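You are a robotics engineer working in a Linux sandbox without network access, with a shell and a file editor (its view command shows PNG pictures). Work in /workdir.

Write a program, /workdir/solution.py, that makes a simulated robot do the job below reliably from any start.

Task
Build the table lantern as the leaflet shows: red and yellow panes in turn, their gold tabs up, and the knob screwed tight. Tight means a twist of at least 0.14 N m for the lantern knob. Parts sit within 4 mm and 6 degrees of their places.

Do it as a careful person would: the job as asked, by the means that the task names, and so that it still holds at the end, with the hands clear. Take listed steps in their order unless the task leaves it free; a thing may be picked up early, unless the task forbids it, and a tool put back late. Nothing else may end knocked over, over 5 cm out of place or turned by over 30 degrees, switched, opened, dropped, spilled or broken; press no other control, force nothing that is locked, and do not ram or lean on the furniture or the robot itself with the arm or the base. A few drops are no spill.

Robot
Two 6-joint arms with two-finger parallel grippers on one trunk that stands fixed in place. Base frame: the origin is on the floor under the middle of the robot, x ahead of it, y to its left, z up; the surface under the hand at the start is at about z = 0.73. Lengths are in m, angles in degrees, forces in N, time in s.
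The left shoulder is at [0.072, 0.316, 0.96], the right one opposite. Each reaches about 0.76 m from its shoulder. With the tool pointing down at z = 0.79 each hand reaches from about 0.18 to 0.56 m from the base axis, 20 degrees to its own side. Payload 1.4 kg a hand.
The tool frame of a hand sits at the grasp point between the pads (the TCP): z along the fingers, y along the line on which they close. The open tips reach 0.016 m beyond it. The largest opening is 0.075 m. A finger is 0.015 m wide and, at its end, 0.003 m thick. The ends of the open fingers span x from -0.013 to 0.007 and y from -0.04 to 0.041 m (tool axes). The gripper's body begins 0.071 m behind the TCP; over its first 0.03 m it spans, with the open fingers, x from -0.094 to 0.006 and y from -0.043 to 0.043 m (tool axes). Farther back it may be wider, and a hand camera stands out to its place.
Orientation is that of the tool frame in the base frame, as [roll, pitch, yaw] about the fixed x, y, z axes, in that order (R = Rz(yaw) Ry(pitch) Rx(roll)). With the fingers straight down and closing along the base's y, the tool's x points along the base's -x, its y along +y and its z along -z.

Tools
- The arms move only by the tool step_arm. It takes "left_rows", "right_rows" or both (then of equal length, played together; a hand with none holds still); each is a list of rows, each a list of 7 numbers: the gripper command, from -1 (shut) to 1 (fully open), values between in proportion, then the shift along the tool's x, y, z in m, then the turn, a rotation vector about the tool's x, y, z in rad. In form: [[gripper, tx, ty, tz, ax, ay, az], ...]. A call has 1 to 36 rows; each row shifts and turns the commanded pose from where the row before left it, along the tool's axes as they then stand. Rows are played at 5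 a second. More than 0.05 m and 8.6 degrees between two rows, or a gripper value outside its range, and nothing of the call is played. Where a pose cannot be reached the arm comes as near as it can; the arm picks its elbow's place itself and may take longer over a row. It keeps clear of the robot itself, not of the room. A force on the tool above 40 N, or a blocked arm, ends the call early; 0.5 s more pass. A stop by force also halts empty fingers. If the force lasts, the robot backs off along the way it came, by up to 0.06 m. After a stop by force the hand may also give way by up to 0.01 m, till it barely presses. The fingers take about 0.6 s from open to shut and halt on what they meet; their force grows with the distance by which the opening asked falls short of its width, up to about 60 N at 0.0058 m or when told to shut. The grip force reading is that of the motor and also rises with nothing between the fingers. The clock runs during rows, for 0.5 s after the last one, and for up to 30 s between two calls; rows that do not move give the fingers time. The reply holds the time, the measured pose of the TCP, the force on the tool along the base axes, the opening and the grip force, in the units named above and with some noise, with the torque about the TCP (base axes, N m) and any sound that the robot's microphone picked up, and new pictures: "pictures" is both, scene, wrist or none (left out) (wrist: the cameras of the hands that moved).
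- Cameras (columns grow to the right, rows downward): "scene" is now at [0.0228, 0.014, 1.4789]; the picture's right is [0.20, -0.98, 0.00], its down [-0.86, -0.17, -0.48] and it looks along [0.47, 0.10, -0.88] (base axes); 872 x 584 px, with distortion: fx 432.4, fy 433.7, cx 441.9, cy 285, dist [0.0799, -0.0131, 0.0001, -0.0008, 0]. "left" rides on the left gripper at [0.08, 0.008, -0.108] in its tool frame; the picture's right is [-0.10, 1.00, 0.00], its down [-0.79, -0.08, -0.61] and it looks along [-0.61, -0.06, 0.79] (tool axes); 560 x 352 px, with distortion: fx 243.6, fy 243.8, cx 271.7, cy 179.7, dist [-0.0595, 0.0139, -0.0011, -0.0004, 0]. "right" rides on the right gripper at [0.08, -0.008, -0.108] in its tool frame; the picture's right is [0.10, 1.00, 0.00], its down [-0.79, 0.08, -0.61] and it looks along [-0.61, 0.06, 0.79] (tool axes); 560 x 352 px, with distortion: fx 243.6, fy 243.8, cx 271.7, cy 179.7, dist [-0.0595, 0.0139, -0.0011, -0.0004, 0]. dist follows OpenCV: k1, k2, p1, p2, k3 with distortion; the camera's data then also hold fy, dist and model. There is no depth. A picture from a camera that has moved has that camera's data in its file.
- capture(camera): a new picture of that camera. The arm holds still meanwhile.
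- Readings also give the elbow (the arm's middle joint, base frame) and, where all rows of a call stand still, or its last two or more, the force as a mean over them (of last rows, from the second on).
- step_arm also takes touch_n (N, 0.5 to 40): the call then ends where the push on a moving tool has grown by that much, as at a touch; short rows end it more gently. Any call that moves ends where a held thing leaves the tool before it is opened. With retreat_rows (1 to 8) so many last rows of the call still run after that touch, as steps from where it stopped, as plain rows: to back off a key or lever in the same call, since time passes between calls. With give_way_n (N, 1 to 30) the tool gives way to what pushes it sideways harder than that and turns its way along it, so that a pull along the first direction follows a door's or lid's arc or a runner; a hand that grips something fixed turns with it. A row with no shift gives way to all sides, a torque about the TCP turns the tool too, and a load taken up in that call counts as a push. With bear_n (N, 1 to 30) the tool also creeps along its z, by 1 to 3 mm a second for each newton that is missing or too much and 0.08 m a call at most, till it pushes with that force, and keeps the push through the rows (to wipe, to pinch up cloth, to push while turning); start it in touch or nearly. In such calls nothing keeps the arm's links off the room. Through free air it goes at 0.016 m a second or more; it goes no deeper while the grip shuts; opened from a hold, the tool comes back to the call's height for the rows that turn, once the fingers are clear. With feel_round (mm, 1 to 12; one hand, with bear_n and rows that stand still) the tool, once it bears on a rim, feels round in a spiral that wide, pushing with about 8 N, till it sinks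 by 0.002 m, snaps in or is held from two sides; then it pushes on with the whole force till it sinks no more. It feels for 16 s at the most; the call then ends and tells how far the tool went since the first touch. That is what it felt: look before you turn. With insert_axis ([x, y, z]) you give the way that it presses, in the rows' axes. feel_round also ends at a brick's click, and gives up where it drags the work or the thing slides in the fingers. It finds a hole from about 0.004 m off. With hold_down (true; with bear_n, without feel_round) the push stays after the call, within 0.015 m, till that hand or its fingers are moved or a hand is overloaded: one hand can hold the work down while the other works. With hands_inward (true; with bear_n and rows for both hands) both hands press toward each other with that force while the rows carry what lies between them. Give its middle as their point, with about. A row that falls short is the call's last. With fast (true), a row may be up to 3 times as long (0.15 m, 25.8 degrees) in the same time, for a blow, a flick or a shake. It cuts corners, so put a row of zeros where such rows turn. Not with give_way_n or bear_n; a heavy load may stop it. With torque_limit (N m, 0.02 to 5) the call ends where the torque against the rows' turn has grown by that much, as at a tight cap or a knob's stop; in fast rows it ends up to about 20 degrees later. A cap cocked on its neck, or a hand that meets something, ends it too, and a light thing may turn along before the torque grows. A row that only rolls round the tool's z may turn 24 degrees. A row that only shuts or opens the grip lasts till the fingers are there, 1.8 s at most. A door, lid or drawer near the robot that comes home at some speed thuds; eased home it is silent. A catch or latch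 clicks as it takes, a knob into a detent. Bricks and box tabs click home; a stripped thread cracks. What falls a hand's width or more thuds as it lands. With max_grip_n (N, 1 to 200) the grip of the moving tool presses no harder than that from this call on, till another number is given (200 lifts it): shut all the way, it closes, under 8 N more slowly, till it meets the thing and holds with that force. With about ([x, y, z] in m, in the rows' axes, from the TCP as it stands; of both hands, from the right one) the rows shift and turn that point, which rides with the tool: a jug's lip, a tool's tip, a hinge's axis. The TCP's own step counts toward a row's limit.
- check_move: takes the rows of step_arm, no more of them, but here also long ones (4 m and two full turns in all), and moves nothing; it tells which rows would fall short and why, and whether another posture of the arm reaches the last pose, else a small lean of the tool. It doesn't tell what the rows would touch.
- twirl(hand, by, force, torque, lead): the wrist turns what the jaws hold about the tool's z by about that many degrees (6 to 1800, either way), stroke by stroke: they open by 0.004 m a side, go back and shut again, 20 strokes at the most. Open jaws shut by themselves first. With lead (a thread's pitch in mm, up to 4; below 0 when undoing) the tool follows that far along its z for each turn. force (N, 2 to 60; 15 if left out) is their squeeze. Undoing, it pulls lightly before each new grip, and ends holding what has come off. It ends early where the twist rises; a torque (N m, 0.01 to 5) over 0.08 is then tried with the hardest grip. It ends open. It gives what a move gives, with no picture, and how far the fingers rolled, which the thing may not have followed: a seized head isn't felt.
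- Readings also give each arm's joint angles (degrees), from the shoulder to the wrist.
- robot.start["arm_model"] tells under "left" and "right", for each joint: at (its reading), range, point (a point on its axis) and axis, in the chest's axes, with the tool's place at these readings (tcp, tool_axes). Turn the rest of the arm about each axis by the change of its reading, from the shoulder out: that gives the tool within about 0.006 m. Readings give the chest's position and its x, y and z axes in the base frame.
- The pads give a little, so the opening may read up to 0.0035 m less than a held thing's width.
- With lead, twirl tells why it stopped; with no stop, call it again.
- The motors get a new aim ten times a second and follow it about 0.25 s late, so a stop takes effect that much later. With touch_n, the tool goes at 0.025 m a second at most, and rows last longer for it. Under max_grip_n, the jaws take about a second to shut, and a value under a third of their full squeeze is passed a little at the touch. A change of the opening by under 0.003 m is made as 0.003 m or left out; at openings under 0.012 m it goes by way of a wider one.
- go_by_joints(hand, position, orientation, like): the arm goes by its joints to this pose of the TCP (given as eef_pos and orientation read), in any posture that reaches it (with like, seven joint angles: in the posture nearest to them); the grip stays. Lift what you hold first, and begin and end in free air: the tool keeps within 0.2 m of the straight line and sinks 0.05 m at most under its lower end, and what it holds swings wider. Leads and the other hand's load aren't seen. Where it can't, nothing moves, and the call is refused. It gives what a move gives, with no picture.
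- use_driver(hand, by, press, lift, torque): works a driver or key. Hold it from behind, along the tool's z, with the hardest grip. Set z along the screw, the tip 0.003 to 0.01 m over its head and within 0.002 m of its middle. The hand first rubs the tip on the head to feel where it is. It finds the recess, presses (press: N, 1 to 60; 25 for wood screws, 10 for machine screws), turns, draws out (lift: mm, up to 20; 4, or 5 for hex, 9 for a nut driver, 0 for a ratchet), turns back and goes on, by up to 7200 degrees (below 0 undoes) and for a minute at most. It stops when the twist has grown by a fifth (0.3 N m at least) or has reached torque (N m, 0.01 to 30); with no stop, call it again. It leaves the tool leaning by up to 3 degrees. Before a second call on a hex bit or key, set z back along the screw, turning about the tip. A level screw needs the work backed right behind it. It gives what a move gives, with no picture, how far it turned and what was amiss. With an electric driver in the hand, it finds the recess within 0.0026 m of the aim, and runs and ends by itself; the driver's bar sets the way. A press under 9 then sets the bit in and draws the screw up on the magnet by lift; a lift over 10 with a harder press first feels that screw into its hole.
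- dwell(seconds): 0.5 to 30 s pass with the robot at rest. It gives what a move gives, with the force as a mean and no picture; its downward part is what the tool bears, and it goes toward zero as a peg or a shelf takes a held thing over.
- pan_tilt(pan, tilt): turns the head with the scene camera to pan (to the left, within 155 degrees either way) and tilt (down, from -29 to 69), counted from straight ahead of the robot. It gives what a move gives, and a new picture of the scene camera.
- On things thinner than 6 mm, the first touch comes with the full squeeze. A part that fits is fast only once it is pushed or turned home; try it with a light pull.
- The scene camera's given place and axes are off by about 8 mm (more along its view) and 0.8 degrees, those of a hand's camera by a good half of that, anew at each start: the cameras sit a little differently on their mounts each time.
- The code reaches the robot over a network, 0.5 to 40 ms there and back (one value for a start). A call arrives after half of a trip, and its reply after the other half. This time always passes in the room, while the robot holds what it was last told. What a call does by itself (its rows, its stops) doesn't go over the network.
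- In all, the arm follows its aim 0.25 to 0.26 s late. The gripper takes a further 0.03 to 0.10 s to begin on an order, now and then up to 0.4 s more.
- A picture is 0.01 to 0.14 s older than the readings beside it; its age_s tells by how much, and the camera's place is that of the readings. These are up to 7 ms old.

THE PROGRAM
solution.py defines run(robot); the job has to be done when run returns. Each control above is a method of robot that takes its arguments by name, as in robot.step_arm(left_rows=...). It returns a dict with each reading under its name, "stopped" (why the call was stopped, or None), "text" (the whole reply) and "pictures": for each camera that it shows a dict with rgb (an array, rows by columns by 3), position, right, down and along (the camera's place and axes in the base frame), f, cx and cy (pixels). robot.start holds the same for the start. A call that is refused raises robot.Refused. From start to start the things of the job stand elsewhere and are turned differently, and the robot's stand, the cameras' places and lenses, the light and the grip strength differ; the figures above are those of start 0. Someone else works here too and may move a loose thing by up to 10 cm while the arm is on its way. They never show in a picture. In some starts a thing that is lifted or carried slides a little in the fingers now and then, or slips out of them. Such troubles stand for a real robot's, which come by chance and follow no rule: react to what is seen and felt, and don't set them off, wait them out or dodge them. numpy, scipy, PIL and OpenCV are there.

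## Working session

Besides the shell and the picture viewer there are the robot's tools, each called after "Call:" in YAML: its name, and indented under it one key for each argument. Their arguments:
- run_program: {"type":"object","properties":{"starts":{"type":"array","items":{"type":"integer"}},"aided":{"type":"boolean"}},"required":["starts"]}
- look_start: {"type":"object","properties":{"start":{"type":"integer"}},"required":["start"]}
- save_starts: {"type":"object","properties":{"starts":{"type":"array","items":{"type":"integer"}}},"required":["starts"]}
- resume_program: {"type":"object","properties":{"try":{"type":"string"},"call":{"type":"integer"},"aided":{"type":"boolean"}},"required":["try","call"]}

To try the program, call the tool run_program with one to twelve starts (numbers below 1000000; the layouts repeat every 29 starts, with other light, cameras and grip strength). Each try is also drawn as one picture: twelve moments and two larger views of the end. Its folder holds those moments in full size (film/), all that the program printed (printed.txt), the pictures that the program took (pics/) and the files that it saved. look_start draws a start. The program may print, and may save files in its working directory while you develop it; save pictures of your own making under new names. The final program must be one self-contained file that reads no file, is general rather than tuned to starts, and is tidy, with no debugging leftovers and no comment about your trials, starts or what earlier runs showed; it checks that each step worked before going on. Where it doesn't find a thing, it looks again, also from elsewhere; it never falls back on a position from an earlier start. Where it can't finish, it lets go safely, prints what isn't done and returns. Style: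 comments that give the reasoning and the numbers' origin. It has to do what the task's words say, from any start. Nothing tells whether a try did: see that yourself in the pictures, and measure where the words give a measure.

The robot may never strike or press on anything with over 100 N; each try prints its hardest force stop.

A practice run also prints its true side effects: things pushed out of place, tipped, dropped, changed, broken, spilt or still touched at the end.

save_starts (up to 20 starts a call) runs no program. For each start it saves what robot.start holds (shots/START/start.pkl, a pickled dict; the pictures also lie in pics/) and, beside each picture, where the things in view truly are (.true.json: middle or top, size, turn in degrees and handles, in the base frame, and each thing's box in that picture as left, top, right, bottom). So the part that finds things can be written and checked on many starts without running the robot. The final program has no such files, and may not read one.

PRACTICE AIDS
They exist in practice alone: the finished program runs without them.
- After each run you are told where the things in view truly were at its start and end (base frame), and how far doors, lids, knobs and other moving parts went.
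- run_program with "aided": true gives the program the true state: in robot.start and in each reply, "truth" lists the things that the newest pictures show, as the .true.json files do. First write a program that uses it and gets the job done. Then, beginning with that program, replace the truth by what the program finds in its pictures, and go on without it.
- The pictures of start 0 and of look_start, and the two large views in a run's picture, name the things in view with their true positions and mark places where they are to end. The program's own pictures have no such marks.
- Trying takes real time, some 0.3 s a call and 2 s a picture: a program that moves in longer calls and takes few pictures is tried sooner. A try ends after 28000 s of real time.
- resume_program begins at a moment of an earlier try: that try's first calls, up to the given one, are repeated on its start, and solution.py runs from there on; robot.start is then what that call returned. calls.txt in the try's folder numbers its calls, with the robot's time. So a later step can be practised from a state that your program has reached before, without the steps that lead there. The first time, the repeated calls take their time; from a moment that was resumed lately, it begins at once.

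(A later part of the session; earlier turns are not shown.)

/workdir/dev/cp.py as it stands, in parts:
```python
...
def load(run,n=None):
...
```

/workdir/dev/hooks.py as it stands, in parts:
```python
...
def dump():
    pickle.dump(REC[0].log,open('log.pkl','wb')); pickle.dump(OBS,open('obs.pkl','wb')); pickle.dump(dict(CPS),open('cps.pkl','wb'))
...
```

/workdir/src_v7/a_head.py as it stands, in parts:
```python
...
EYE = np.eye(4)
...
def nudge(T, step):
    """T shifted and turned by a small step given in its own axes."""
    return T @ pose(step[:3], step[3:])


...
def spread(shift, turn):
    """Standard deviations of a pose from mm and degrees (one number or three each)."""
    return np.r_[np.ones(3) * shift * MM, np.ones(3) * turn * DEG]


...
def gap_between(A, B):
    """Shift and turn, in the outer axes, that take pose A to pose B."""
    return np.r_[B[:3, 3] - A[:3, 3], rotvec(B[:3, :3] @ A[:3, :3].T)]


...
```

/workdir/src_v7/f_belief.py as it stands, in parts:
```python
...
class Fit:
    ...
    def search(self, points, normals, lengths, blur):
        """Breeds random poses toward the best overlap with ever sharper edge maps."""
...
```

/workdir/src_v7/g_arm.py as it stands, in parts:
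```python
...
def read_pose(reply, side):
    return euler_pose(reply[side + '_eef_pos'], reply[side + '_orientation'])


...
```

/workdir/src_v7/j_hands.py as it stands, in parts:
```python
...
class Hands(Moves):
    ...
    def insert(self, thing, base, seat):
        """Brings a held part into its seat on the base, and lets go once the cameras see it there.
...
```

View /workdir/view/ov.png

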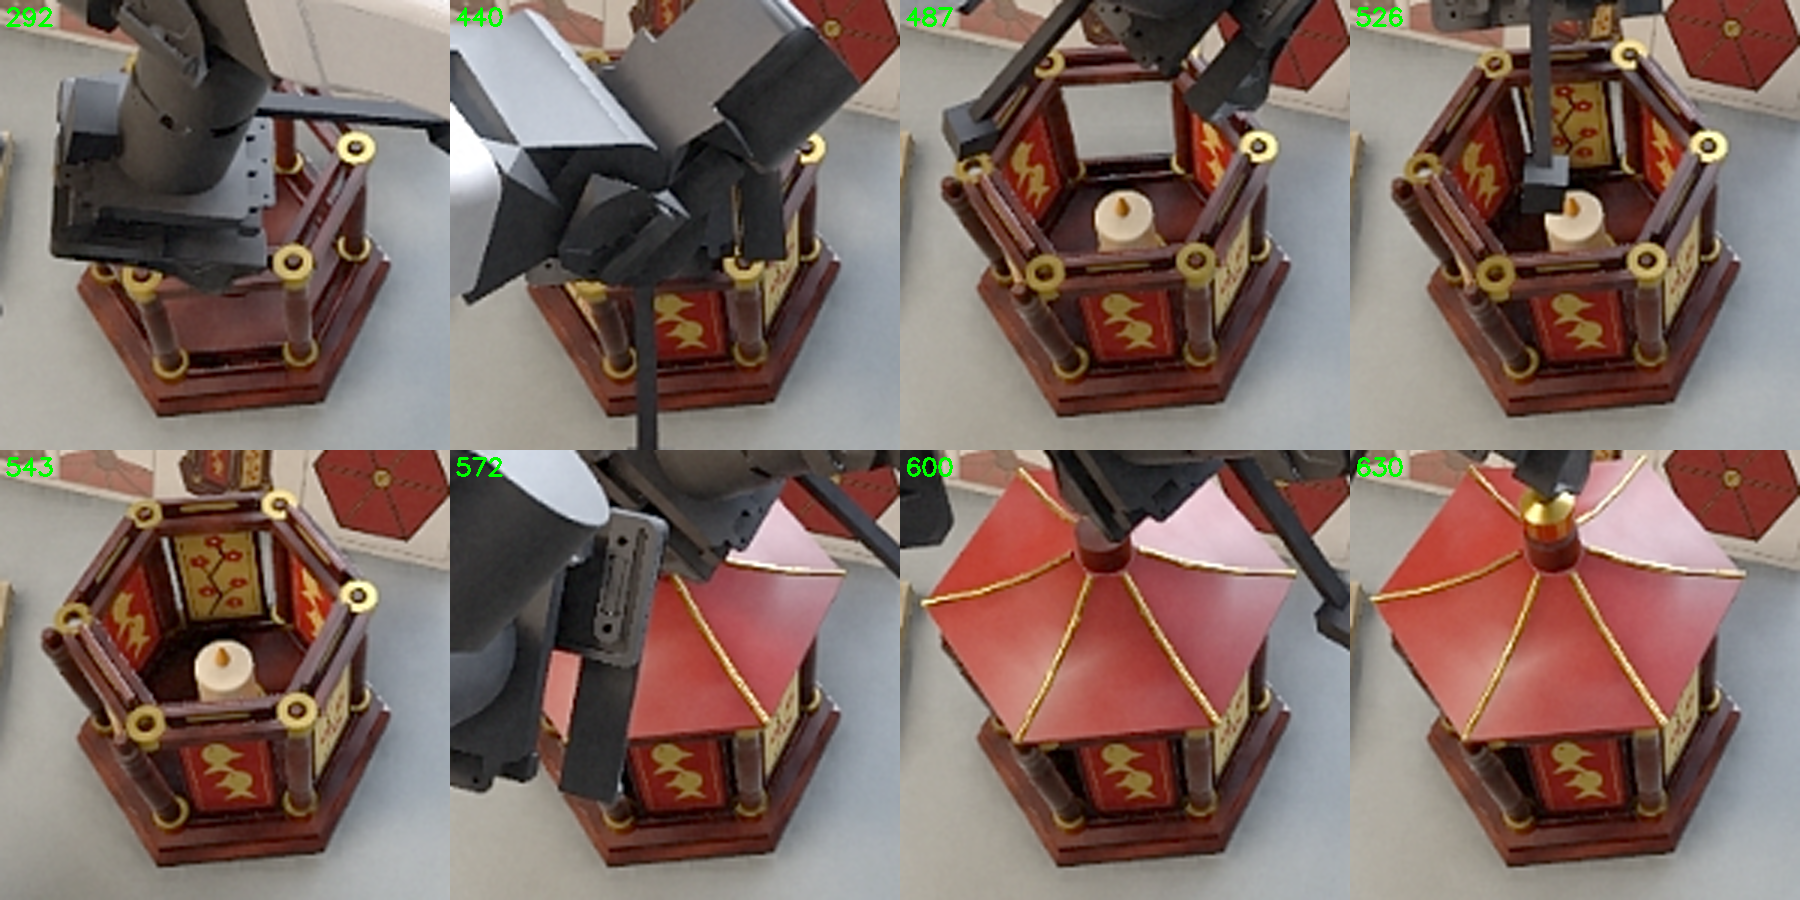

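```bash
cd /workdir && export OMP_NUM_THREADS=1 OPENBLAS_NUM_THREADS=1 && cat src/g_arm.py && sed -n 8,36p src/i_moves.py && cat > dev/sk.py <<'E'
# sink statistics: every step_arm inside a sink
import sys,re,glob,pickle,os; sys.path.insert(0,'/workdir/dev')
from lib import *
out=[]
for run in sorted(glob.glob('/workdir/runs/0[23][0-9]_*')):
    if int(os.path.basename(run)[:3])<29 or not os.path.exists(run+'/log.pkl') or not os.path.exists(run+'/dev.txt'): continue
    txt=open(run+'/dev.txt').read(); log=pickle.load(open(run+'/log.pkl','rb')); byn={r.get('_n',0):(k,kw,r) for k,kw,r in log}
    for m in re.finditer(r'\[(\d+) \d+s\] +> sink ([a-z]+)[^\n]*\n(.*?)\[(\d+) \d+s\] +< sink (\w+) rel ([^\n]*)',txt,re.S):
        a,name,body,b,ok,rel=m.groups(); a,b=int(a),int(b)
        side='left' if 'left_rows' in byn[a+1][1] else 'right'
        steps=[]
        for n in range(a+1,b+1):
            k=max(i for i in byn if i<n and side+'_eef_pos' in byn[i][2])
            r0,r1=byn[k][2],byn[n][2]; T0,T1=read_pose(r0,side),read_pose(r1,side)
            rows=np.array(byn[n][1][side+'_rows']); C=EYE
            for row in rows: C=nudge(C,row[1:])
            l=re.search(r'\[%d \d+s\] +line to \[[^]]*\] miss \[([^]]*)\]'%n,body)
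            steps.append(dict(n=n,move=gap_between(T0,T1)/spread(1,1),miss=np.array(l.group(1).split(),float) if l else None,F=np.array(r1[side+'_contact_force']),dq=np.array(r1[side+'_joint angles'])-r0[side+'_joint angles']))
        out.append(dict(run=os.path.basename(run),name=name,ok=ok=='True',rel=rel,steps=steps))
pickle.dump(out,open('/tmp/sk.pkl','wb'))
print(len(out),'sinks',sum(not o['ok'] for o in out),'failed')
E
python3 dev/sk.py && python3 - <<'E'
import pickle,numpy as np
np.set_printoptions(precision=1,suppress=True,linewidth=200)
out=pickle.load(open('/tmp/sk.pkl','rb'))
for o in out:
    st=o['steps']; arcs=[s for s in st if s['miss'] is None]
    odd=[s for s in st if s['miss'] is not None and -s['move'][2]<0.4*(-s['move'][2]+s['miss'][2])]
    if odd or not o['ok']:
        print(o['run'],o['name'],o['ok'],o['rel'])
        for s in st[:5]: print('    ',s['n'],'move',s['move'],'miss',s['miss'],'F',s['F'],'dq',s['dq'])
for nm in ('candle','post','crown','pane','roof','knob'):
    oo=[o for o in out if o['name']==nm]; print(nm,len(oo),'two arcs',sum(sum(s['miss'] is None for s in o['steps'])>1 for o in oo))
E
```

```text
# ---------------------------------------------------------------- the arms

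def euler_pose(place, angles):
    return pose(place, Rotation.from_euler('xyz', angles, degrees=True).as_matrix())


def read_pose(reply, side):
    return euler_pose(reply[side + '_eef_pos'], reply[side + '_orientation'])


class Arm:
    """An arm as it truly stands, given its readings and the errors learnt so far."""

    # Errors of the six joints, in degrees: prior mean and spread, from fits of pictures to readings.
    # The rows multiply: 1, the gravity torque (N m), its sign, the last direction of travel, and 1
    # again for a rest that holds only while the posture changes little.
    ERRORS = np.array([[0, 0, 0, 1.5, 0, 0], [0, .047, .02, .35, .6, 0], [0, 0, 0, .1, .1, 0],
                       [-.15, -.045, 0, -.03, -.06, -.07], [0, 0, 0, 0, 0, 0]]) * DEG
    SPREADS = np.array([[.7, .7, .7, 2.2, 2.2, 2.2], [0, .03, .04, .2, .4, 0], [0, 0, 0, .1, .1, .05],
                        [.05, .04, .03, .04, .05, .06], [.08, .08, .08, .12, .15, .15]]) * DEG
    MASSES = [0, 1.3, 0.9, 0.45, 0.4, 0.7]      # kg, carried beyond each joint
    STIFFNESS = np.array([80, 80, 110, 14, 10, 10])      # N m / rad, from pressing on the table
    LINKS = [link_shape(264, 38, 38), link_shape(252, 35, 70), link_shape(74, 35, 70)]
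    WRIST = wrist_shape()

    def __init__(self, belief, start, side):
        self.belief, self.side = belief, side
        self.linkage = Linkage(start, side)
        self.base = Thing(belief, 'base', T=pose(self.linkage.base + mm(5, 0, 0), -0.6 * DEG * Y), cover=doubt([6, 4, 4], [.4, .6, .3]))
        self.errors = self.ERRORS.copy()
        belief.enrol(self, np.diag(self.SPREADS.ravel() ** 2))
        self.command = read_pose(start, side)
        self.q = self.linkage.joints(self.command)
        self.gap, self.grip, self.twist = start[side + '_finger_gap'], 1.0, 0.0
        self.travel = np.zeros(6)
        self.holding, self.span, self.weight = None, 0.0, 0.0      # of a held thing: its Grip, the gap on it, its weight
        # How far the command has to lead a joint that moves backward or forward; refined in use.
        self.lead = np.array([[-.25, -.6, -.58, -.46, -.38, -.4], [.25, .47, .5, .38, .38, .4]]) * DEG
        self.mount = inv(self.command) @ View(start['pictures'][side]).read
        self.camera = Thing(belief, side, parent=self, T=self.mount, cover=doubt([3, 2.5, 4.5], 0.35))

    def factors(self, q, travel):
        T, points, axes = self.linkage.frames(q)
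        ends = np.concatenate([points[..., 1:, :], T[..., None, :3, 3]], axis=-2)
        moments = (points + ends) / 2 * np.c_[self.MASSES]
        beyond = np.cumsum(moments[..., ::-1, :], axis=-2)[..., ::-1, :] - points * np.c_[np.cumsum(self.MASSES[::-1])[::-1]]
        torque = (np.cross(beyond, -9.81 * Z) * axes).sum(axis=-1)
        return np.stack(np.broadcast_arrays(1.0, torque, np.tanh(torque / 0.05), travel, 1.0), axis=-2)

    def bent(self, q, travel=None):
        """True joint angles for read ones."""
        return q + (self.factors(q, self.travel if travel is None else travel) * self.errors).sum(axis=-2)

    def sag(self, q):
        """The joints' give under each newton that hangs from the tool, with the sign that makes up for it."""
        T, points, axes = self.linkage.frames(q)
        return np.cross(axes, T[:3, 3] - points)[:, 2] / self.STIFFNESS

    def friction(self, q):
        """Each joint's friction against its usual one: the shoulder's grows with the torque on it, some 5.5 N m."""
        torque = abs(self.factors(q, self.travel)[1, 1]) + self.weight * abs(self.sag(q)[1]) * self.STIFFNESS[1]
        return np.array([1, (2.1 + torque) / 7.6, 1, 1, 1, 1])

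    def stoop(self, place):
        """The change of the joints, by the shoulder alone, that lowers a place by 1 m; and the way that the place takes."""
        _, points, axes = self.linkage.frames(self.q)
        way = np.cross(axes[1], place - points[1])
        return -np.eye(6)[1] / way[2], unit(way)

    def shift(self):
        return self.base.T @ pose(-self.linkage.base)

    def world(self, q=None):
        return self.shift() @ self.linkage.tool(self.bent(self.q if q is None else q))

    def joints_for(self, T, travel=None):
        """The readings at which the tool is truly at T (... x 4 x 4)."""
        q = true = self.linkage.joints(inv(self.shift()) @ T)
        for _ in range(2):
            q = q + true - self.bent(q, travel)
        return q

    def jacobian(self):
        _, points, axes = self.linkage.frames(self.bent(self.q))
        twists = adjoint(self.shift()) @ np.c_[np.cross(points, axes), axes].T
        J = self.base.jacobian()
        J[:, self.block] = np.hstack([twists * factor for factor in self.factors(self.q, self.travel)])
        return J

    def correct(self, step):
        self.errors = self.errors + step.reshape(self.errors.shape)

    def moved(self, path):
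        """Takes note of joint readings passed on the way, the last being the present one."""
        change = np.linalg.norm(path[-1] - self.q)
        for q in path:
            self.travel = np.clip(self.travel + (q - self.q) / (0.25 * DEG), -1, 1)
            self.q = q
        kept, rest = np.exp(-change / (40 * DEG)), slice(self.block.stop - 6, self.block.stop)
        self.errors[-1] *= kept
        self.belief.cover[rest] *= kept
        self.belief.cover[:, rest] *= kept
        self.belief.loosen(rest, np.diag(self.SPREADS[-1] ** 2) * (1 - kept ** 2))

    def bodies(self, q=None, gap=None):
        """(shape, pose in the room) of the jaws, the wrist and the three links."""
        T, points, axes = self.linkage.frames(self.bent(self.q if q is None else q))
        places = [T, T]
        for a, b in zip(points[1:4], points[2:5]):
            places.append(pose(a, np.c_[np.cross(axes[1], unit(b - a)), axes[1], unit(b - a)]))
        shapes = [jaw_shape(round((self.gap if gap is None else gap) / MM)), self.WRIST] + self.LINKS
        return [(shape, self.shift() @ place) for shape, place in zip(shapes, places)]
    # Folded over its own base, an arm hides nothing from the head and keeps off the furniture beside it.
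    PARK = np.array([45, -40, 115, 80, 0, 0]) * DEG

    def note(self, arm, reply, path=()):
        """Takes in the readings after a move along a path of joint angles."""
        for each in self.arms:
            q = each.linkage.joints(read_pose(reply, each.side))
            each.moved([*path[:-1], q] if each is arm else [q])
            each.gap, each.twist = reply[each.side + '_finger_gap'], reply[each.side + '_wrist_torque'][2]
        thing = self.held(arm)
        if thing and abs(arm.gap - arm.span) > 3.2 * MM:
            thing.lose()
            arm.weight = 0.0
            raise Trouble('the %s slipped out of the fingers' % thing.name)

    def play(self, arm, aims, path=(), **options):
        """Commands joint angles, one set to a row; a step that is too long for a row is split."""
        rows = []
        for T in arm.linkage.tool(np.array(aims)):
            way = step_between(arm.command, T)
            for left in range(int(max(np.linalg.norm(way[:3]) / 0.048, np.linalg.norm(way[3:]) / (8.4 * DEG))) + 1, 0, -1):
                step = (step_between(arm.command, T) / left).round(4)       # as the robot reads it, lest the sums drift apart
                rows.append([float(arm.grip), *step.tolist()])
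                arm.command = nudge(arm.command, step)
        for first in range(0, len(rows), 36):
            reply = self.robot.step_arm(**{arm.side + '_rows': rows[first:first + 36]}, **options)
            if reply['stopped'] or 'out of reach' in reply['text']:
                self.note(arm, reply)
                raise Trouble(reply['stopped'] or 'the %s arm fell short' % arm.side)
415 sinks 6 failed
029_start1 post True [ 0.8 -0.2  0.5 -0.1  0.   0.1]
     167 move [ 0.1 -0.2 -4.2  0.3  0.3  0.1] miss None F [ 0.5 -0.5  1.1] dq [ 0.1  0.7  0.   0.  -0.4  0.2  0. ]
     168 move [ 0.9  1.7 -7.4 -0.4  0.3  0.2] miss [ 0.2  0.1 -1.4 -0.2  0.1 -0.1] F [-1.9 -1.3  0.5] dq [-0.4  0.7  0.   0.8 -1.3 -0.5  0. ]
     169 move [-0.6 -2.3 -2.3  0.1 -0.  -0.3] miss [ 0.4 -0.9  2.7 -0.1  0.  -0.2] F [ 0.4 -0.7  3. ] dq [ 0.3  0.3  0.   0.  -0.3  0.2  0.1]
     170 move [ 0.7  1.2  0.1  0.1 -0.   0.1] miss [ 0.7 -0.4  2.7 -0.1 -0.  -0.1] F [-0.5  0.4  5.4] dq [-0.2  0.   0.   0.  -0.1  0.  -0.1]
     171 move [ 0.2  0.2 -0.3  0.   0.   0.2] miss [ 0.8 -0.3  7.  -0.1  0.   0.1] F [0.8 0.1 6.7] dq [ 0.   0.   0.   0.1 -0.1  0.   0.1]
029_start1 post True [ 0.7  0.2  0.6  0.1 -0.1 -0. ]
     202 move [-0.8  0.8 -6.9  0.6  0.7 -0.1] miss None F [-2.   0.8  1.5] dq [ 0.   1.1  0.   0.  -0.1 -0.1 -0.1]
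     203 move [-0.3  0.2 -5.2  0.  -0.4 -0.4] miss [ 0.5  0.1  0.8  0.1 -0.1  0.2] F [ 0.  -0.2  1.6] dq [ 0.1  0.3  0.   1.1 -1.6  0.1 -0.4]
     204 move [-0.5 -0.4 -4.4 -0.2 -0.  -0.3] miss [ 0.2 -0.   1.5 -0.1 -0.1 -0.1] F [-1.1  0.9  3.5] dq [ 0.   0.3  0.   0.8 -1.3 -0.2 -0.2]
     205 move [-0.1 -0.1  0.   0.  -0.   0.2] miss [ 0.2 -0.1  2.5 -0.1 -0.1  0. ] F [ 0.7 -0.2  3.2] dq [0.1 0.  0.  0.  0.  0.1 0.2]
     206 move [ 0.  -0.2 -0.3 -0.   0.  -0.1] miss [ 0.3 -0.3  7.1 -0.1 -0.1 -0. ] F [-0.1  1.4  6.9] dq [ 0.   0.   0.   0.1 -0.1  0.  -0.1]
029_start1 post True [ 1.   0.2  1.  -0.  -0.1  0.2]
     237 move [-0.6  1.  -7.3  0.5  0.9  0. ] miss None F [-2.   0.2  0.9] dq [-0.1  1.2  0.   0.1 -0.3 -0.1  0. ]
     238 move [-0.1 -0.3 -5.9 -0.3 -0.3  0.3] miss [ 0.6 -0.   0.1 -0.1 -0.1  0.2] F [1.9 0.2 2.1] dq [ 0.   0.5  0.   1.  -1.8  0.1  0.3]
     239 move [-0.1 -0.6 -4.2  0.1  0.  -0.4] miss [ 0.8 -0.3  1.8 -0.  -0.1 -0.1] F [-0.8  0.8  3.4] dq [ 0.2  0.5  0.   0.4 -0.9  0.  -0.2]
     240 move [0.2 0.3 0.  0.  0.  0.3] miss [ 0.9 -0.2  2.5 -0.  -0.   0.2] F [-0.2  0.   4.8] dq [-0.1  0.   0.   0.1 -0.1  0.   0.1]
029_start3 post True [ 0.4 -0.3  0.4 -0.1  0.  -0. ]
     103 move [-0.4 -0.1 -8.1  0.6  0.4 -0.1] miss None F [-3.4  3.4  0.3] dq [ 0.   1.   0.   0.1 -0.3  0.   0. ]
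     104 move [ 0.7  0.6 -4.6  0.   0.   0.1] miss [ 0.2  0.4  1.4 -0.   0.2  0. ] F [0.4 0.5 1.6] dq [ 0.   0.3  0.   0.7 -1.   0.   0. ]
     105 move [-1.1 -1.7 -4.1 -0.  -0.1 -0.2] miss [-0.3 -0.7  1.8 -0.   0.1 -0.1] F [ 1.2 -0.6  2.1] dq [ 0.2  0.4  0.   0.4 -0.9  0.1  0. ]
     106 move [0.2 0.1 0.  0.  0.  0. ] miss [-0.2 -0.7  2.7 -0.   0.1 -0.1] F [ 1.6 -1.1  4.2] dq [-0.1  0.   0.   0.   0.   0.   0. ]
     107 move [ 0.3  0.2 -0.3  0.   0.   0.1] miss [-0.1 -0.4  6.9  0.   0.1 -0. ] F [ 1.  -2.3  7.3] dq [ 0.   0.   0.   0.  -0.1  0.   0. ]
029_start3 crown True [ 0.3  0.   0.9 -0.   0.1 -0. ]
     270 move [-1.  -1.7 -9.4 -1.1  1.  -0.1] miss None F [-1.2 -2.6 -0.7] dq [ 0.   1.3  0.   0.1  0.   0.  -0.1]
     271 move [ 1.5  0.7 -6.1  0.6 -0.6 -0.3] miss [ 0.2 -0.4  0.9 -0.2  0.1  0.1] F [2.7 2.9 0.1] dq [-0.1 -0.2  0.   1.8 -2.3  0.   0.3]
     272 move [-0.2  0.2 -0.7  0.3 -0.1 -0.1] miss [ 0.  -0.3  2.3  0.1  0.  -0. ] F [2.7 2.1 2.7] dq [-0.1 -0.1  0.   0.4 -0.5 -0.1  0. ]
029_start4 post True [ 0.2  0.6  0.5  0.  -0.1  0.1]
     169 move [-0.3  1.3 -8.1  0.6  0.4  0.1] miss None F [-1.5  1.6  0.7] dq [-0.1  1.   0.   0.2 -0.4  0.   0. ]
     170 move [ 0.6  0.  -5.1  0.1  0.  -0.1] miss [0.7 0.3 0.9 0.1 0.1 0.1] F [ 0.2 -0.2  1.8] dq [-0.1  0.4  0.   0.6 -0.9  0.  -0.1]
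     171 move [-1.1 -1.1 -2.1  0.   0.  -0.1] miss [ 0.4 -0.4  2.6  0.1  0.1  0.1] F [ 1.7 -2.5  4.4] dq [ 0.2  0.2  0.   0.1 -0.4  0.   0.1]
     172 move [ 0.6  0.7 -0.3 -0.1 -0.2  0. ] miss [ 0.4  0.3  2.  -0.  -0.1  0.1] F [-3.3  4.5 -1.4] dq [-0.1 -0.2  0.   0.5 -0.4  0.  -0.1]
029_start4 post True [ 1.2 -0.2  0.4 -0.1 -0.1 -0. ]
     204 move [ 0.1  0.6 -6.3  0.4  0.5 -0. ] miss None F [-3.2  1.4  0.3] dq [-0.1  0.9  0.  -0.2 -0.1  0.  -0.1]
     205 move [-0.1 -1.6 -1.8 -0.2 -0.4  0.1] miss [ 1.4 -0.6  4.1 -0.1  0.2 -0.1] F [ 3.9 -2.8  0.3] dq [ 0.3 -0.1  0.   0.8 -1.1  0.2  0.3]
     206 move [-0.3 -0.4 -8.6  0.1  0.1  0. ] miss [ 1.2 -0.8  2.4 -0.   0.2 -0.1] F [0.8 0.3 3.7] dq [ 0.   0.7  0.   0.8 -1.4  0.1  0. ]
     207 move [ 0.   0.   1.1 -0.1 -0.3  0.1] miss [ 1.1 -0.6  3.1 -0.1 -0.   0. ] F [ 8.3 -4.8  0.4] dq [ 0.  -0.3  0.   0.4 -0.3  0.1  0. ]
     208 move [-0.1  0.4 -1.3 -0.1  0.1 -0. ] miss [ 1.  -0.5  6.9 -0.2  0.  -0. ] F [ 2.9 -1.2  6.1] dq [ 0.   0.   0.   0.2 -0.3 -0.1  0. ]
029_start4 crown True [-0.3  0.2  0.7 -0.1 -0.1 -0. ]
     275 move [-1.3 -1.  -7.6 -0.7  1.1 -0.1] miss None F [-0.7 -1.1 -0.6] dq [-0.1  1.2  0.   0.   0.2 -0.2  0. ]
     276 move [ 1.1  0.2 -7.7  0.4 -0.9 -0.1] miss [-0.7 -0.5 -0.9 -0.   0.  -0. ] F [4.9 2.7 0.6] dq [ 0.1 -0.3  0.   2.3 -3.1  0.3  0. ]
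     277 move [ 0.5  0.3 -0.5  0.1 -0.1 -0. ] miss [-0.3 -0.2  2.1  0.1 -0.1 -0. ] F [2.  0.9 4.6] dq [ 0.   0.1  0.   0.  -0.1  0.   0.1]
029_start5 post True [ 1.2  0.3  0.9  0.  -0.1  0.1]
     200 move [-1.2  0.7 -7.   0.5  1.   0.1] miss None F [0.  0.4 1.1] dq [ 0.   1.1  0.   0.1 -0.2  0.   0.1]
     201 move [ 1.6  0.2 -5.8  0.4  0.3  0. ] miss None F [-4.1  2.1  0.9] dq [-0.1  1.3  0.  -0.1 -0.7  0.1 -0.1]
     202 move [ 0.   0.7 -4.6 -0.4 -0.8 -0.1] miss [ 1.3 -0.3  1.3 -0.1 -0.2  0.1] F [ 3.4 -1.7 -0.6] dq [-0.1 -0.2  0.   1.6 -2.3  0.  -0.2]
     203 move [-0.7 -0.7 -0.5  0.1  0.1 -0.1] miss [ 0.9 -0.4  2.4 -0.1 -0.1  0.1] F [1.  0.2 3.6] dq [ 0.2  0.   0.   0.1 -0.1  0.1  0.1]
030_start1 post True [-0.1  0.3  0.9 -0.1  0.   0.1]
     139 move [-0.7  1.4 -7.5  0.6  0.5  0.2] miss None F [-3.7  2.6  0.5] dq [-0.1  0.9  0.   0.3 -0.3  0.   0. ]
     140 move [ 1.2 -3.1 -5.7  1.3  1.   0.2] miss [-0.1 -0.1  0.3  0.1  0.2 -0.1] F [-3.9  4.4 -0.6] dq [ 0.3  2.3  0.  -2.8  2.   0.3  0.3]
     141 move [ 0.7  0.9 -3.  -0.2 -0.1  0.2] miss [ 0.3  0.6  2.9 -0.   0.1  0.1] F [ 1.1 -1.8  4. ] dq [-0.2  0.   0.   0.7 -1.   0.   0. ]
     142 move [-0.5 -0.8 -0.1  0.   0.  -0.1] miss [ 0.1 -0.   2.9 -0.   0.1  0. ] F [ 0.4 -1.   4.3] dq [0.2 0.  0.  0.  0.  0.  0.1]
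     143 move [ 0.5  0.4 -0.3 -0.  -0.   0.1] miss [ 0.3  0.3  7.4 -0.   0.1  0.1] F [ 2.7 -3.8  7.4] dq [-0.1  0.   0.   0.1 -0.1  0.   0. ]
030_start1 post True [ 0.5  0.4  1.5 -0.  -0.1  0. ]
     176 move [-0.7  1.  -6.5  0.3  0.7  0.1] miss None F [-0.5  1.5  0.6] dq [-0.1  0.8  0.   0.1 -0.1  0.   0. ]
     177 move [-0.4 -0.1 -5.3  0.2  0.5  0. ] miss None F [-2.4  1.9  1.1] dq [ 0.   0.8  0.   0.  -0.3  0.   0. ]
     178 move [-0.7 -1.3 -4.2 -0.1 -0.6 -0.4] miss [ 0.  -0.1  1.7  0.  -0.1 -0. ] F [ 4.  -0.8  5.2] dq [ 0.3 -0.1  0.   1.4 -1.8  0.2 -0.2]
     179 move [ 0.4  0.9 -0.1 -0.1  0.   0.2] miss [ 0.3  0.3  3.5 -0.  -0.1  0.1] F [ 1.2 -1.5  4.7] dq [-0.1  0.   0.   0.   0.  -0.1  0. ]
     180 move [ 0.3  0.2 -0.3  0.   0.   0. ] miss [ 0.5  0.4  8.  -0.  -0.   0. ] F [ 1.4 -1.4  8.1] dq [-0.1  0.   0.   0.  -0.2  0.   0. ]
030_start1 post True [ 0.4  0.2  0.6  0.1 -0.1  0. ]
     213 move [-0.9  0.7 -4.7  0.5  0.5 -0.1] miss None F [-1.2  1.6  0.5] dq [ 0.1  0.8  0.   0.  -0.1  0.1  0. ]
     214 move [-0.3 -0.9 -5.8 -0.1 -0.3 -0.2] miss [ 0.   0.3  0.2 -0.  -0.1  0.2] F [-0.4 -0.1  1.8] dq [ 0.1  0.5  0.   0.9 -1.6  0.  -0.2]
< truncated lines 207-407 >
... 0.1  0. ]
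     210 move [0. 0. 0. 0. 0. 0.] miss [-0.2  0.1  3.3  0.1  0.2  0.1] F [-0.3  0.6  4.8] dq [0.  0.  0.  0.  0.  0.  0.1]
     211 move [ 0.7  0.9 -0.5 -0.  -0.1 -0.2] miss [-0.   0.6  7.4  0.1  0.2 -0.1] F [-1.3 -0.5 10.1] dq [-0.2  0.1  0.   0.1 -0.2 -0.1 -0.4]
034_start32 knob True [-0.5  1.1  0.6  0.1  0.2  0. ]
     574 move [ 0.2  0.3 -7.9 -1.   0.5  0. ] miss None F [-1.  -1.9  0.5] dq [0.  1.1 0.  0.2 0.  0.  0. ]
     575 move [ 0.  -1.1  0.3  1.1 -0.7 -0. ] miss [ 0.2 -1.2  2.1 -0.1 -0.2  0. ] F [0.8 5.3 2.2] dq [ 0.  -1.1  0.   1.7 -2.   0.2  0. ]
034_start34 pane True [ 1.   0.3  7.   0.  -0.   0.2]
     377 move [ 1.6 -1.5 -8.9  0.9  0.7  0.1] miss None F [-0.8  1.3 -0.5] dq [-0.1  1.2  0.   0.1 -0.1  0.   0.1]
     378 move [ -0.9   0.2 -10.7  -0.   -0.3  -0. ] miss [ 0.5  0.1 -0.7  0.3  0.2  0. ] F [ 3.4 -5.1  2.9] dq [ 0.2 -0.9  0.   3.8 -3.1  0.2  0. ]
     379 move [ -0.7  -0.8 -32.4  -0.2  -0.1  -0. ] miss [ 0.1 -0.2 -0.1  0.1  0.1  0.1] F [ 3.6 -4.2  2.1] dq [ 0.1 -1.2  0.   9.1 -8.1  0.1  0.1]
     380 move [  0.5  -0.2 -43.4   0.2   0.1   0. ] miss [ 0.5 -0.2 -2.9  0.3  0.2  0. ] F [-0.3  1.1 -0.3] dq [ 0.   0.5  0.   9.  -9.3  0.   0. ]
     381 move [ -0.7  -0.1 -34.4   0.    0.    0. ] miss [ 0.3  0.3 -1.   0.3  0.2  0.1] F [-0.6 -0.3  1.9] dq [ 0.1  1.3  0.   6.4 -7.6  0.   0.1]
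034_start37 candle True [ 0.3 -0.1  0.3  0.  -0.1  0. ]
     60 move [-2.1  2.  -9.5  0.6  1.   0.1] miss None F [-1.1  1.8  1.1] dq [-0.1  1.3  0.   0.  -0.2  0.1  0. ]
     61 move [ 0.3 -0.6 -5.6 -0.2 -0.5 -0. ] miss [-0.5  0.2  0.4  0.1  0.1  0. ] F [0.  0.3 1.5] dq [ 0.1  0.6  0.   1.  -2.1  0.   0. ]
     62 move [ 0.6 -0.5 -1.1 -0.1 -0.2 -0. ] miss [ 0.1 -0.2  1.8 -0.  -0.1  0. ] F [ 0.5 -0.4  2.4] dq [ 0.   0.3  0.   0.  -0.5  0.1  0. ]
034_start37 pane True [-0.5 -1.7  6.4 -0.4  0.2  0.2]
     541 move [ 1.  -1.4 -9.8  0.6  0.9 -0.1] miss None F [-1.7  0.9  0. ] dq [ 0.   1.   0.   0.3 -0.2  0.  -0.1]
     542 move [-0.3 -0.6 -0.5 -0.4 -1.2  0.1] miss [ 0.8 -0.2  5.2 -0.3 -0.7  0.1] F [ 4.6 -4.1  4.2] dq [ 0.2 -1.5  0.   2.8 -2.5  0.2  0.1]
     543 move [ -0.5   0.5 -11.6  -0.1   0.3  -0.1] miss [ 0.1 -0.2  2.6 -0.4 -0.4 -0.1] F [ 4.9 -2.9  1.7] dq [-0.1 -0.7  0.   3.9 -2.9 -0.2  0. ]
     544 move [ -0.3  -1.3 -28.5   0.2  -0.3   0.1] miss [ 0.6 -0.1  3.7 -0.3 -0.7  0.1] F [10.  -4.7  4.5] dq [ 0.3 -1.2  0.   8.3 -7.3  0.5  0.1]
     545 move [  0.3  -1.2 -37.8  -0.1   0.5  -0.1] miss [ 0.9 -1.1  2.7 -0.3 -0.3  0. ] F [-1.5  1.1  0.8] dq [ 0.   0.4  0.   7.8 -7.8 -0.4  0.1]
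034_start37 knob True [-0.4  0.1  0.7 -0.2  0.2  0.1]
     642 move [-0.4 -0.4 -6.8 -0.7  0.6 -0. ] miss None F [-2.8 -2.4 -0.1] dq [0.  0.6 0.  0.  0.4 0.1 0. ]
     643 move [ 0.7  1.4 -1.9  0.2 -0.1  0.3] miss [-0.3  0.4  2.5  0.1  0.1  0.1] F [ 0.3 -0.1  1.9] dq [-0.1  0.4  0.   0.2 -0.9 -0.3 -0.1]
     644 move [ 0.9 -0.5 -0.3  0.1 -0.2 -0.1] miss [ 0.3  0.1  2.2  0.2 -0.   0.1] F [0.3 0.7 2.2] dq [ 0.   0.   0.   0.1 -0.2  0.1  0. ]
034_start39 post True [-0.6 -0.2  0.7 -0.   0.2  0.1]
     170 move [-1.2  0.8 -9.5  0.7  1.3  0.1] miss None F [-3.5  1.6  0.3] dq [ 0.   1.6  0.  -0.1 -0.1  0.3  0. ]
     171 move [ 1.7  1.8 -6.5 -0.2  0.2  0.3] miss [ 0.3  0.3 -0.5  0.1  0.4  0.1] F [ 1.  -0.8  3.5] dq [-0.4  0.9  0.   0.4 -1.2 -0.4  0. ]
     172 move [-0.1 -0.4  0.   0.1 -0.  -0.1] miss [0.4 0.1 3.1 0.2 0.4 0.1] F [ 1.3 -1.   2.6] dq [0.1 0.  0.  0.  0.  0.1 0. ]
     173 move [-0.7 -0.6 -0.5 -0.1 -0.2 -0.1] miss [-0.2 -0.   7.2  0.1  0.2  0.1] F [ 1.5 -0.3  9.5] dq [ 0.1 -0.1  0.   0.3 -0.4  0.   0. ]
034_start39 post True [ 0.1 -0.1  0.7  0.  -0.  -0.2]
     204 move [-1.5  0.2 -5.   0.6  0.6 -0. ] miss None F [-0.7  1.8  2.5] dq [0.2 0.8 0.  0.1 0.  0.1 0. ]
     205 move [ 1.4 -0.9 -5.   0.2  0.1 -0. ] miss None F [-1.2  1.4  1.3] dq [ 0.   1.   0.  -0.1 -0.7 -0.1  0. ]
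     206 move [ 0.2  1.8 -5.6 -0.7 -0.4  0.4] miss [ 0.1 -0.1  0.4  0.  -0.  -0.2] F [ 2.8 -2.9  0.2] dq [-0.4 -0.2  0.   1.8 -2.4 -0.1  0.1]
     207 move [-0.2 -0.1 -0.5  0.   0.   0. ] miss [ 0.  -0.2  2.2  0.  -0.  -0.2] F [ 0.9 -1.7  5.6] dq [ 0.   0.1  0.   0.  -0.1  0.   0. ]
034_start39 post True [-0.5  0.7  1.1  0.1 -0.   0.1]
     238 move [-1.   0.5 -5.7  0.6  0.8 -0. ] miss None F [-0.3  1.3  1.1] dq [ 0.   1.1  0.   0.  -0.1  0.1  0. ]
     239 move [ 0.1 -0.3 -5.6 -0.1  0.1  0.3] miss [0.  0.4 0.4 0.1 0.2 0.2] F [ 1.1 -0.1  1.7] dq [ 0.   0.8  0.   0.7 -1.4  0.   0.3]
     240 move [ 0.1  0.8 -4.3  0.  -0.3 -0.2] miss [-0.   0.9  1.7  0.1 -0.  -0. ] F [-0.6  0.1  4.7] dq [ 0.   0.3  0.   0.8 -1.3  0.1 -0.3]
     241 move [-0.3 -0.6  0.5 -0.1  0.1 -0. ] miss [-0.1  0.6  3.1  0.1 -0.  -0. ] F [-0.4 -0.3  3.9] dq [ 0.1  0.   0.   0.  -0.1  0.   0.1]
     242 move [ 0.3  0.3 -0.3  0.  -0.1  0.1] miss [ 0.   0.8  7.6  0.  -0.1  0.1] F [0.3 1.5 9.1] dq [-0.1  0.   0.   0.  -0.1  0.   0. ]
034_start39 pane False [-2.9 10.   9.9  1.8  0.3 -0.1]
     521 move [ 1.9 -0.8 -5.   0.2  0.8 -0.1] miss None F [-1.2  0.2  1. ] dq [ 0.1  1.   0.   0.1 -0.2  0.   0. ]
     522 move [-1.   0.1 -5.1  0.  -0.8 -0.2] miss [ 0.4  0.3  0.9 -0.1 -0.3  0. ] F [-0.2  0.6 -1.9] dq [ 0.  -0.9  0.   2.1 -1.9  0.1 -0.2]
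     523 move [  0.4  -0.1 -16.    0.    0.2   0.2] miss [ 0.9  0.2 -0.6 -0.1 -0.2  0.1] F [ 1.7 -0.1  1.6] dq [ 0.   0.   0.   3.6 -3.4  0.   0. ]
     524 move [ -1.   -0.5 -38.7   0.1   0.1  -0.3] miss [ 0.2  0.1  1.4  0.  -0.1 -0. ] F [-0.1 -0.4  2.4] dq [ 0.2  0.3  0.   8.4 -8.7  0.1  0. ]
     525 move [ -0.1   1.  -39.7  -0.1   0.1   0.3] miss [-0.   0.5  0.3 -0.  -0.   0.1] F [0.7 0.6 2.6] dq [-0.2  1.8  0.   7.6 -9.2 -0.1  0.1]
034_start39 pane False [-3.   8.2  9.3  1.5  0.6 -0.3]
     535 move [ 2.6 -0.4 -8.3  0.3  1.3  0. ] miss None F [0.4 1.2 2.1] dq [ 0.   1.4  0.   0.  -0.1  0.   0. ]
     536 move [-3.9  7.8 -8.4 -2.2 -2.1  0.5] miss [-0.3  0.6  1.7  0.  -0.7 -0.1] F [ 3.5 -0.2  3.3] dq [-2.2 -3.5  0.   6.7 -5.4 -2.4 -0.6]
     537 move [  0.   -1.7 -24.9  -0.1   0.5   0.2] miss [ 0.2 -0.2  1.1 -0.1 -0.3  0.1] F [ 0.1 -0.1  1.7] dq [ 0.3  0.4  0.   5.2 -5.4  0.1  0.6]
     538 move [  0.2   0.3 -40.1   0.1   0.   -0.1] miss [ 0.5 -0.  -0.1 -0.  -0.2  0.1] F [0.4 0.6 1.8] dq [ 0.   1.2  0.   8.1 -9.2  0.  -0.1]
     539 move [ -0.4   0.3 -40.2   0.    0.4   0.1] miss [ 0.3  0.2 -0.3  0.   0.2  0.1] F [3.8 0.2 2.6] dq [-0.1  2.8  0.   6.7 -9.2  0.   0.1]
034_start39 pane False [-2.9  8.5  9.3  1.7  0.6 -0.3]
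     551 move [ 1.8 -0.2 -7.   0.3  1.2  0.1] miss None F [-2.1 -0.4 -0.7] dq [ 0.1  1.2  0.   0.  -0.1  0.   0. ]
     552 move [-2.8  2.5 -7.2 -1.3 -1.5  0.3] miss [-0.1  0.3  2.4  0.2  0.  -0. ] F [ 3.7 -0.8  1.5] dq [-0.9 -2.2  0.   4.7 -4.1 -1.1  0. ]
     553 move [  0.8   0.1 -21.2  -0.1  -0.1  -0. ] miss [ 0.7  0.4  2.2  0.1 -0.1 -0. ] F [ 1.6 -0.3  2.3] dq [-0.1  0.   0.   4.8 -5.1 -0.1  0. ]
     554 move [ -0.2  -0.8 -40.3  -0.    0.1  -0.1] miss [ 1.   0.1 -0.1  0.1 -0.1 -0. ] F [0.8 0.3 1.6] dq [ 0.2  1.1  0.   8.2 -9.3  0.   0.1]
     555 move [ -0.3  -0.5 -38.9  -0.1  -0.1   0.1] miss [ 1.  -0.1  1.1 -0.  -0.2  0.1] F [0.6 0.9 2.3] dq [ 0.   2.5  0.   7.  -9.6  0.   0.2]
034_start39 pane True [-1.9  5.9  7.   1.1  0.3 -0. ]
     565 move [ 1.9 -0.7 -6.9  0.1  1.2  0.1] miss None F [-0.2  0.6  0.9] dq [ 0.1  1.2  0.   0.  -0.1  0.1  0.2]
     566 move [ 0.7  3.  -5.7  0.1 -0.5  0.1] miss [ 0.8 -0.   0.8  0.3 -0.  -0.1] F [ 2.8 -0.6  1.3] dq [-0.5 -0.4  0.   1.8 -1.5 -0.1 -0.5]
     567 move [ -1.4   0.5 -16.4  -0.4   0.1   0.3] miss [-0.4  0.6  1.  -0.   0.   0.2] F [ 2.6 -0.7  1. ] dq [-0.2 -0.5  0.   4.3 -4.1 -0.3  0.5]
     568 move [  0.9   0.2 -39.6   0.2  -0.2  -0.2] miss [ 0.5  0.7  0.6  0.1 -0.2  0. ] F [-0.6 -0.9  1.8] dq [ 0.   1.   0.   8.1 -9.   0.  -0.6]
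     569 move [ -0.3  -1.1 -39.   -0.2   0.2   0.2] miss [ 0.7  0.1  0.9 -0.  -0.   0.2] F [0.3 1.5 2.1] dq [ 0.2  2.2  0.   7.2 -9.6  0.1  0.6]
034_start39 knob False [ 0.1 -0.1  5.3 -0.6  0.2  0.1]
     646 move [-0.3 -0.1 -3.  -0.2  0.1  0.1] miss None F [-0.3 -1.   0.7] dq [ 0.1  0.2  0.   0.2 -0.2  0.1 -0.1]
     647 move [ 0.7  0.7 -0.9  0.1 -0.1 -0.1] miss None F [-1.9 -2.5  0.8] dq [ 0.   0.2  0.   0.  -0.3  0.   0. ]
034_start40 post True [-0.1 -0.   0.4  0.   0.   0.1]
     107 move [-0.6  1.  -6.4  0.6  0.6  0. ] miss None F [-1.8  1.3  0.6] dq [ 0.   0.9  0.   0.1 -0.1  0.  -0.1]
     108 move [ 3.4 -3.3 -6.8  1.8  2.  -0.5] miss [ 0.5  0.  -0.8  0.   0.  -0.1] F [-3.7  2.9 -0.8] dq [ 0.1  3.5  0.  -4.4  3.6 -0.1 -0.5]
     109 move [ 0.1  0.1 -2.1 -0.   0.1  0.2] miss [ 0.4 -0.1  2.8  0.   0.1 -0. ] F [ 2.  -1.8  5.2] dq [ 0.   0.2  0.   0.1 -0.4  0.1  0.1]
     110 move [ 0.   0.3  0.4 -0.1 -0.2 -0.1] miss [ 0.2  0.3  2.9  0.   0.  -0.1] F [ 3.  -3.8  2.2] dq [ 0.  -0.2  0.   0.3 -0.2  0.   0. ]
     111 move [-0.5 -0.5 -0.7 -0.  -0.   0.2] miss [-0.1  0.   6.9  0.   0.   0.1] F [ 1.8 -0.3  8.5] dq [ 0.1  0.1  0.   0.1 -0.1  0.1  0.3]
034_start40 post True [-1.1 -0.1  1.   0.   0.  -0.1]
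     211 move [-0.8  1.5 -5.4  0.9  0.5  0. ] miss None F [-0.5  0.4  0.7] dq [ 0.   0.9  0.   0.   0.  -0.1  0. ]
     212 move [ 0.3 -0.7 -4.   0.3  0.2 -0. ] miss None F [-0.7  1.1  0.8] dq [ 0.   0.9  0.   0.  -0.4  0.   0. ]
     213 move [-0.9 -0.6 -4.7  0.  -0.3  0.3] miss [-0.6  0.7  1.3  0.  -0.  -0.1] F [0.7 1.1 1.8] dq [ 0.4  0.4  0.   0.7 -1.4  0.5  0.5]
     214 move [-0.1  0.3 -1.6  0.   0.   0. ] miss [-0.6  0.9  2.9  0.  -0.  -0.1] F [0.8 0.8 3.6] dq [ 0.   0.2  0.   0.3 -0.4  0.   0. ]
     215 move [-0.1 -0.1 -0.3  0.   0.   0. ] miss [-0.7  0.9  7.5  0.  -0.  -0.1] F [0.3 2.3 7.7] dq [ 0.   0.   0.   0.  -0.1  0.   0.1]
034_start41 post True [ 0.6 -0.4  0.5 -0.2  0.   0.1]
     108 move [-0.7  0.9 -7.1  0.5  0.4 -0.1] miss None F [-5.   4.1 -0.8] dq [ 0.   0.7  0.   0.4 -0.4  0.  -0.1]
     109 move [-1.2 -2.2 -6.2  0.3 -0.1 -0.4] miss [ 0.6 -0.3 -0.3  0.   0.3  0.1] F [-1.5  0.5  1.3] dq [ 0.4  0.7  0.   0.3 -0.8  0.2 -0.1]
     110 move [ 0.3  0.2 -2.5 -0.3 -0.3  0. ] miss [ 0.4 -0.2  2.5 -0.2  0.1  0.1] F [ 2.1 -3.1 -0.3] dq [ 0.  -0.2  0.   0.9 -1.   0.   0. ]
     111 move [-0.1 -0.1 -0.8  0.1  0.1 -0. ] miss [ 0.5 -0.4  2.  -0.2  0.1  0.1] F [ 3.8 -4.1  5.3] dq [ 0.   0.   0.   0.1 -0.1  0.1  0. ]
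034_start41 post True [ 0.8  0.4  0.3 -0.1 -0.2  0.1]
     141 move [-0.1  0.8 -5.5  0.3  0.6  0.1] miss None F [-3.1  1.6 -0.3] dq [-0.1  0.7  0.  -0.1  0.   0.   0. ]
     142 move [ 0.2 -1.1 -3.9 -0.3 -0.7 -0. ] miss [ 0.6 -0.1  1.9 -0.  -0.1  0.1] F [ 1.6 -0.8  0.6] dq [ 0.1  0.   0.   1.1 -1.7  0.1  0.1]
     143 move [-0.4  0.2 -5.7 -0.1  0.1 -0. ] miss [ 0.1  0.1  0.5 -0.1 -0.1  0.1] F [ 1.7 -0.5  1.7] dq [ 0.   0.3  0.   0.9 -1.3 -0.1  0. ]
     144 move [ 0.8  0.6 -1.1 -0.  -0.   0.1] miss [ 0.6  0.2  1.7 -0.1 -0.1  0.1] F [-0.4 -0.5  3.5] dq [-0.1  0.2  0.   0.1 -0.2  0.   0. ]
034_start41 post True [ 0.8 -0.2  0.6 -0.1 -0.   0.1]
     239 move [ 0.2  0.7 -5.7  0.5  0.5  0.1] miss None F [-1.1  1.2  1.7] dq [-0.1  1.   0.   0.  -0.3 -0.1  0. ]
     240 move [ 0.3 -0.9 -4.5  0.1 -0.1  0. ] miss [ 0.4 -0.4  1.5 -0.1  0.   0.1] F [ 0.6 -0.3  1.4] dq [ 0.1  0.6  0.   0.4 -1.   0.2  0. ]
     241 move [-0.2 -0.3 -5.3 -0.   0.  -0.1] miss [ 0.4 -0.5  0.7 -0.1  0.   0. ] F [0.6 0.9 1.8] dq [ 0.   0.6  0.   0.6 -1.1  0.   0. ]
     242 move [ 0.3  0.2 -0.9  0.  -0.   0.1] miss [ 0.6 -0.5  2.1 -0.1  0.   0.1] F [0.3 0.2 3.6] dq [ 0.   0.1  0.   0.  -0.2  0.   0. ]
034_start41 pane True [ 0.2 -0.5  6.3  0.   0.1  0.1]
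     348 move [ 1.1 -0.8 -5.9  0.5  0.7  0.1] miss None F [0.3 0.1 0.5] dq [ 0.   0.9  0.  -0.1  0.   0.1  0. ]
     349 move [-0.6  0.8 -3.5 -0.5 -0.7 -0.4] miss [-0.2  0.3  1.8 -0.2 -0.1 -0.1] F [ 3.8 -3.2  2.6] dq [-0.1 -1.4  0.   3.  -2.4 -0.2 -0.4]
     350 move [  0.1  -0.7 -11.5   0.   -0.1   0.4] miss [ 0.2  0.2  2.1 -0.2 -0.2  0.3] F [ 4.6 -2.8  2.7] dq [ 0.2 -0.6  0.   3.4 -3.   0.2  0.4]
     351 move [ -0.4  -0.7 -35.1   0.1   0.2  -0.3] miss [-0.1  0.   1.6 -0.1 -0.  -0. ] F [ 3.9 -2.1  2.1] dq [ 0.1 -0.8  0.   9.1 -8.  -0.1 -0.2]
     352 move [  0.   -0.7 -40.2   0.3   0.2  -0. ] miss [-0.  -0.2  0.4  0.1  0.1 -0. ] F [-0.9  0.1  2.1] dq [ 0.1  0.6  0.   8.3 -8.6  0.1  0.1]
034_start44 post True [ 0.9  0.7  0.5  0.  -0.2  0.1]
     140 move [-0.6  1.6 -7.7  0.8  0.8  0.1] miss None F [-1.1  1.5  0.3] dq [-0.2  1.2  0.   0.1 -0.3 -0.1  0. ]
     141 move [-0.5 -0.6 -4.9 -0.3 -0.2 -0.1] miss [ 0.5 -0.4  0.9 -0.2 -0.2  0.1] F [-0.5  0.   1. ] dq [ 0.1  0.2  0.   1.1 -1.7  0.1  0.1]
     142 move [ 0.3  0.5 -5.2  0.  -0.   0.1] miss [ 0.7 -0.1  0.8 -0.2 -0.2  0.1] F [-0.3  1.   2.1] dq [ 0.   0.5  0.   0.7 -1.2 -0.1  0. ]
     143 move [ 0.2  0.1 -0.5  0.   0.   0. ] miss [ 0.8 -0.   2.  -0.2 -0.2  0.1] F [-1.1  0.4  4.2] dq [-0.1  0.1  0.   0.  -0.1  0.   0. ]
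034_start44 post True [ 0.7  0.1  0.9  0.  -0.2  0.1]
     173 move [-0.8  1.3 -6.   0.2  0.9  0.1] miss None F [-2.1  1.   0.1] dq [-0.3  1.   0.   0.2 -0.3 -0.2 -0.1]
     174 move [ 1.3  0.1 -5.3  0.2  0.4  0. ] miss None F [-3.   0.9 -0.2] dq [-0.1  1.2  0.  -0.1 -0.6  0.  -0.1]
     175 move [-1.2 -0.6 -4.8 -0.1 -0.6  0.1] miss [ 0.4 -0.3  0.9 -0.1 -0.1  0. ] F [2.2 0.  4.4] dq [ 0.3  0.   0.   1.5 -2.1  0.3  0.3]
     176 move [ 0.   0.  -0.4  0.1 -0.   0. ] miss [ 0.4 -0.2  2.4 -0.  -0.2  0.1] F [-4.2  2.   3.7] dq [ 0.   0.   0.   0.  -0.1  0.   0. ]
034_start44 post True [ 0.7  0.3  0.7  0.  -0.2  0.1]
     209 move [-1.2  0.8 -5.3  0.6  0.8 -0. ] miss None F [-1.4  0.3  0.7] dq [ 0.   1.2  0.   0.1 -0.2 -0.1 -0.1]
     210 move [ 1.4 -1.3 -5.2  0.3  0.4 -0.1] miss None F [-1.2  0.8  0.4] dq [ 0.   1.4  0.  -0.2 -0.7 -0.1 -0.2]
     211 move [-1.5 -0.5 -5.5 -0.2 -0.6 -0.3] miss [ 0.3 -0.4  0.3 -0.1 -0.   0.1] F [ 2.7 -1.3  1.2] dq [ 0.4 -0.1  0.   1.6 -2.2  0.3  0.2]
     212 move [ 0.   0.  -0.4 -0.1  0.   0.1] miss [ 0.2 -0.4  2.1 -0.2 -0.   0.1] F [ 3.2 -1.6  6.6] dq [ 0.   0.   0.   0.1 -0.1 -0.1  0. ]
034_start93 roof True [ 0.2  0.1 -1.   0.   0.  -0.1]
     574 move [  0.7   0.2 -13.5  -1.2   0.9   0.1] miss None F [-4.5 -5.8 -3.8] dq [-0.1  1.3  0.   0.1  0.  -0.2  0. ]
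     575 move [-0.7  1.1 -1.8  1.  -0.8  0. ] miss [ 0.3  0.6  3.1  0.3 -0.1  0.1] F [5.  7.  0.7] dq [ 0.2 -1.4  0.   3.4 -3.3  0.2  0. ]
     576 move [ 0.2 -0.5 -6.8 -0.2  0.2 -0.2] miss [ 0.2  0.2 -0.6  0.   0.  -0.1] F [4.  3.6 0.6] dq [-0.1  0.   0.   1.3 -1.   0.1  0.1]
034_start93 knob True [-1.3  1.1 -0.3  0.7  0.9  0.6]
     612 move [ 0.7  0.5 -9.7  0.1  2.   0.1] miss None F [-2.1 -1.4  0.1] dq [-0.1  1.9  0.   0.1  0.   0.  -0.1]
     613 move [-0.8 -0.2  0.2 -0.2 -0.3  0.7] miss [-0.7 -0.   2.9 -0.2  0.7  0.5] F [5.1 0.1 1.9] dq [ 0.  -0.9  0.   1.1 -1.1 -0.2  0.9]
     614 move [-0.4 -0.9 -1.7 -0.7  0.1  0.1] miss [-1.  -1.   6.1 -0.8  0.7  0.6] F [1.6 0.4 5. ] dq [-0.1  0.   0.   0.7 -0.7 -0.7  0. ]
candle 29 two arcs 1
post 172 two arcs 24
crown 28 two arcs 1
pane 143 two arcs 17
roof 21 two arcs 9
knob 22 two arcs 2
```

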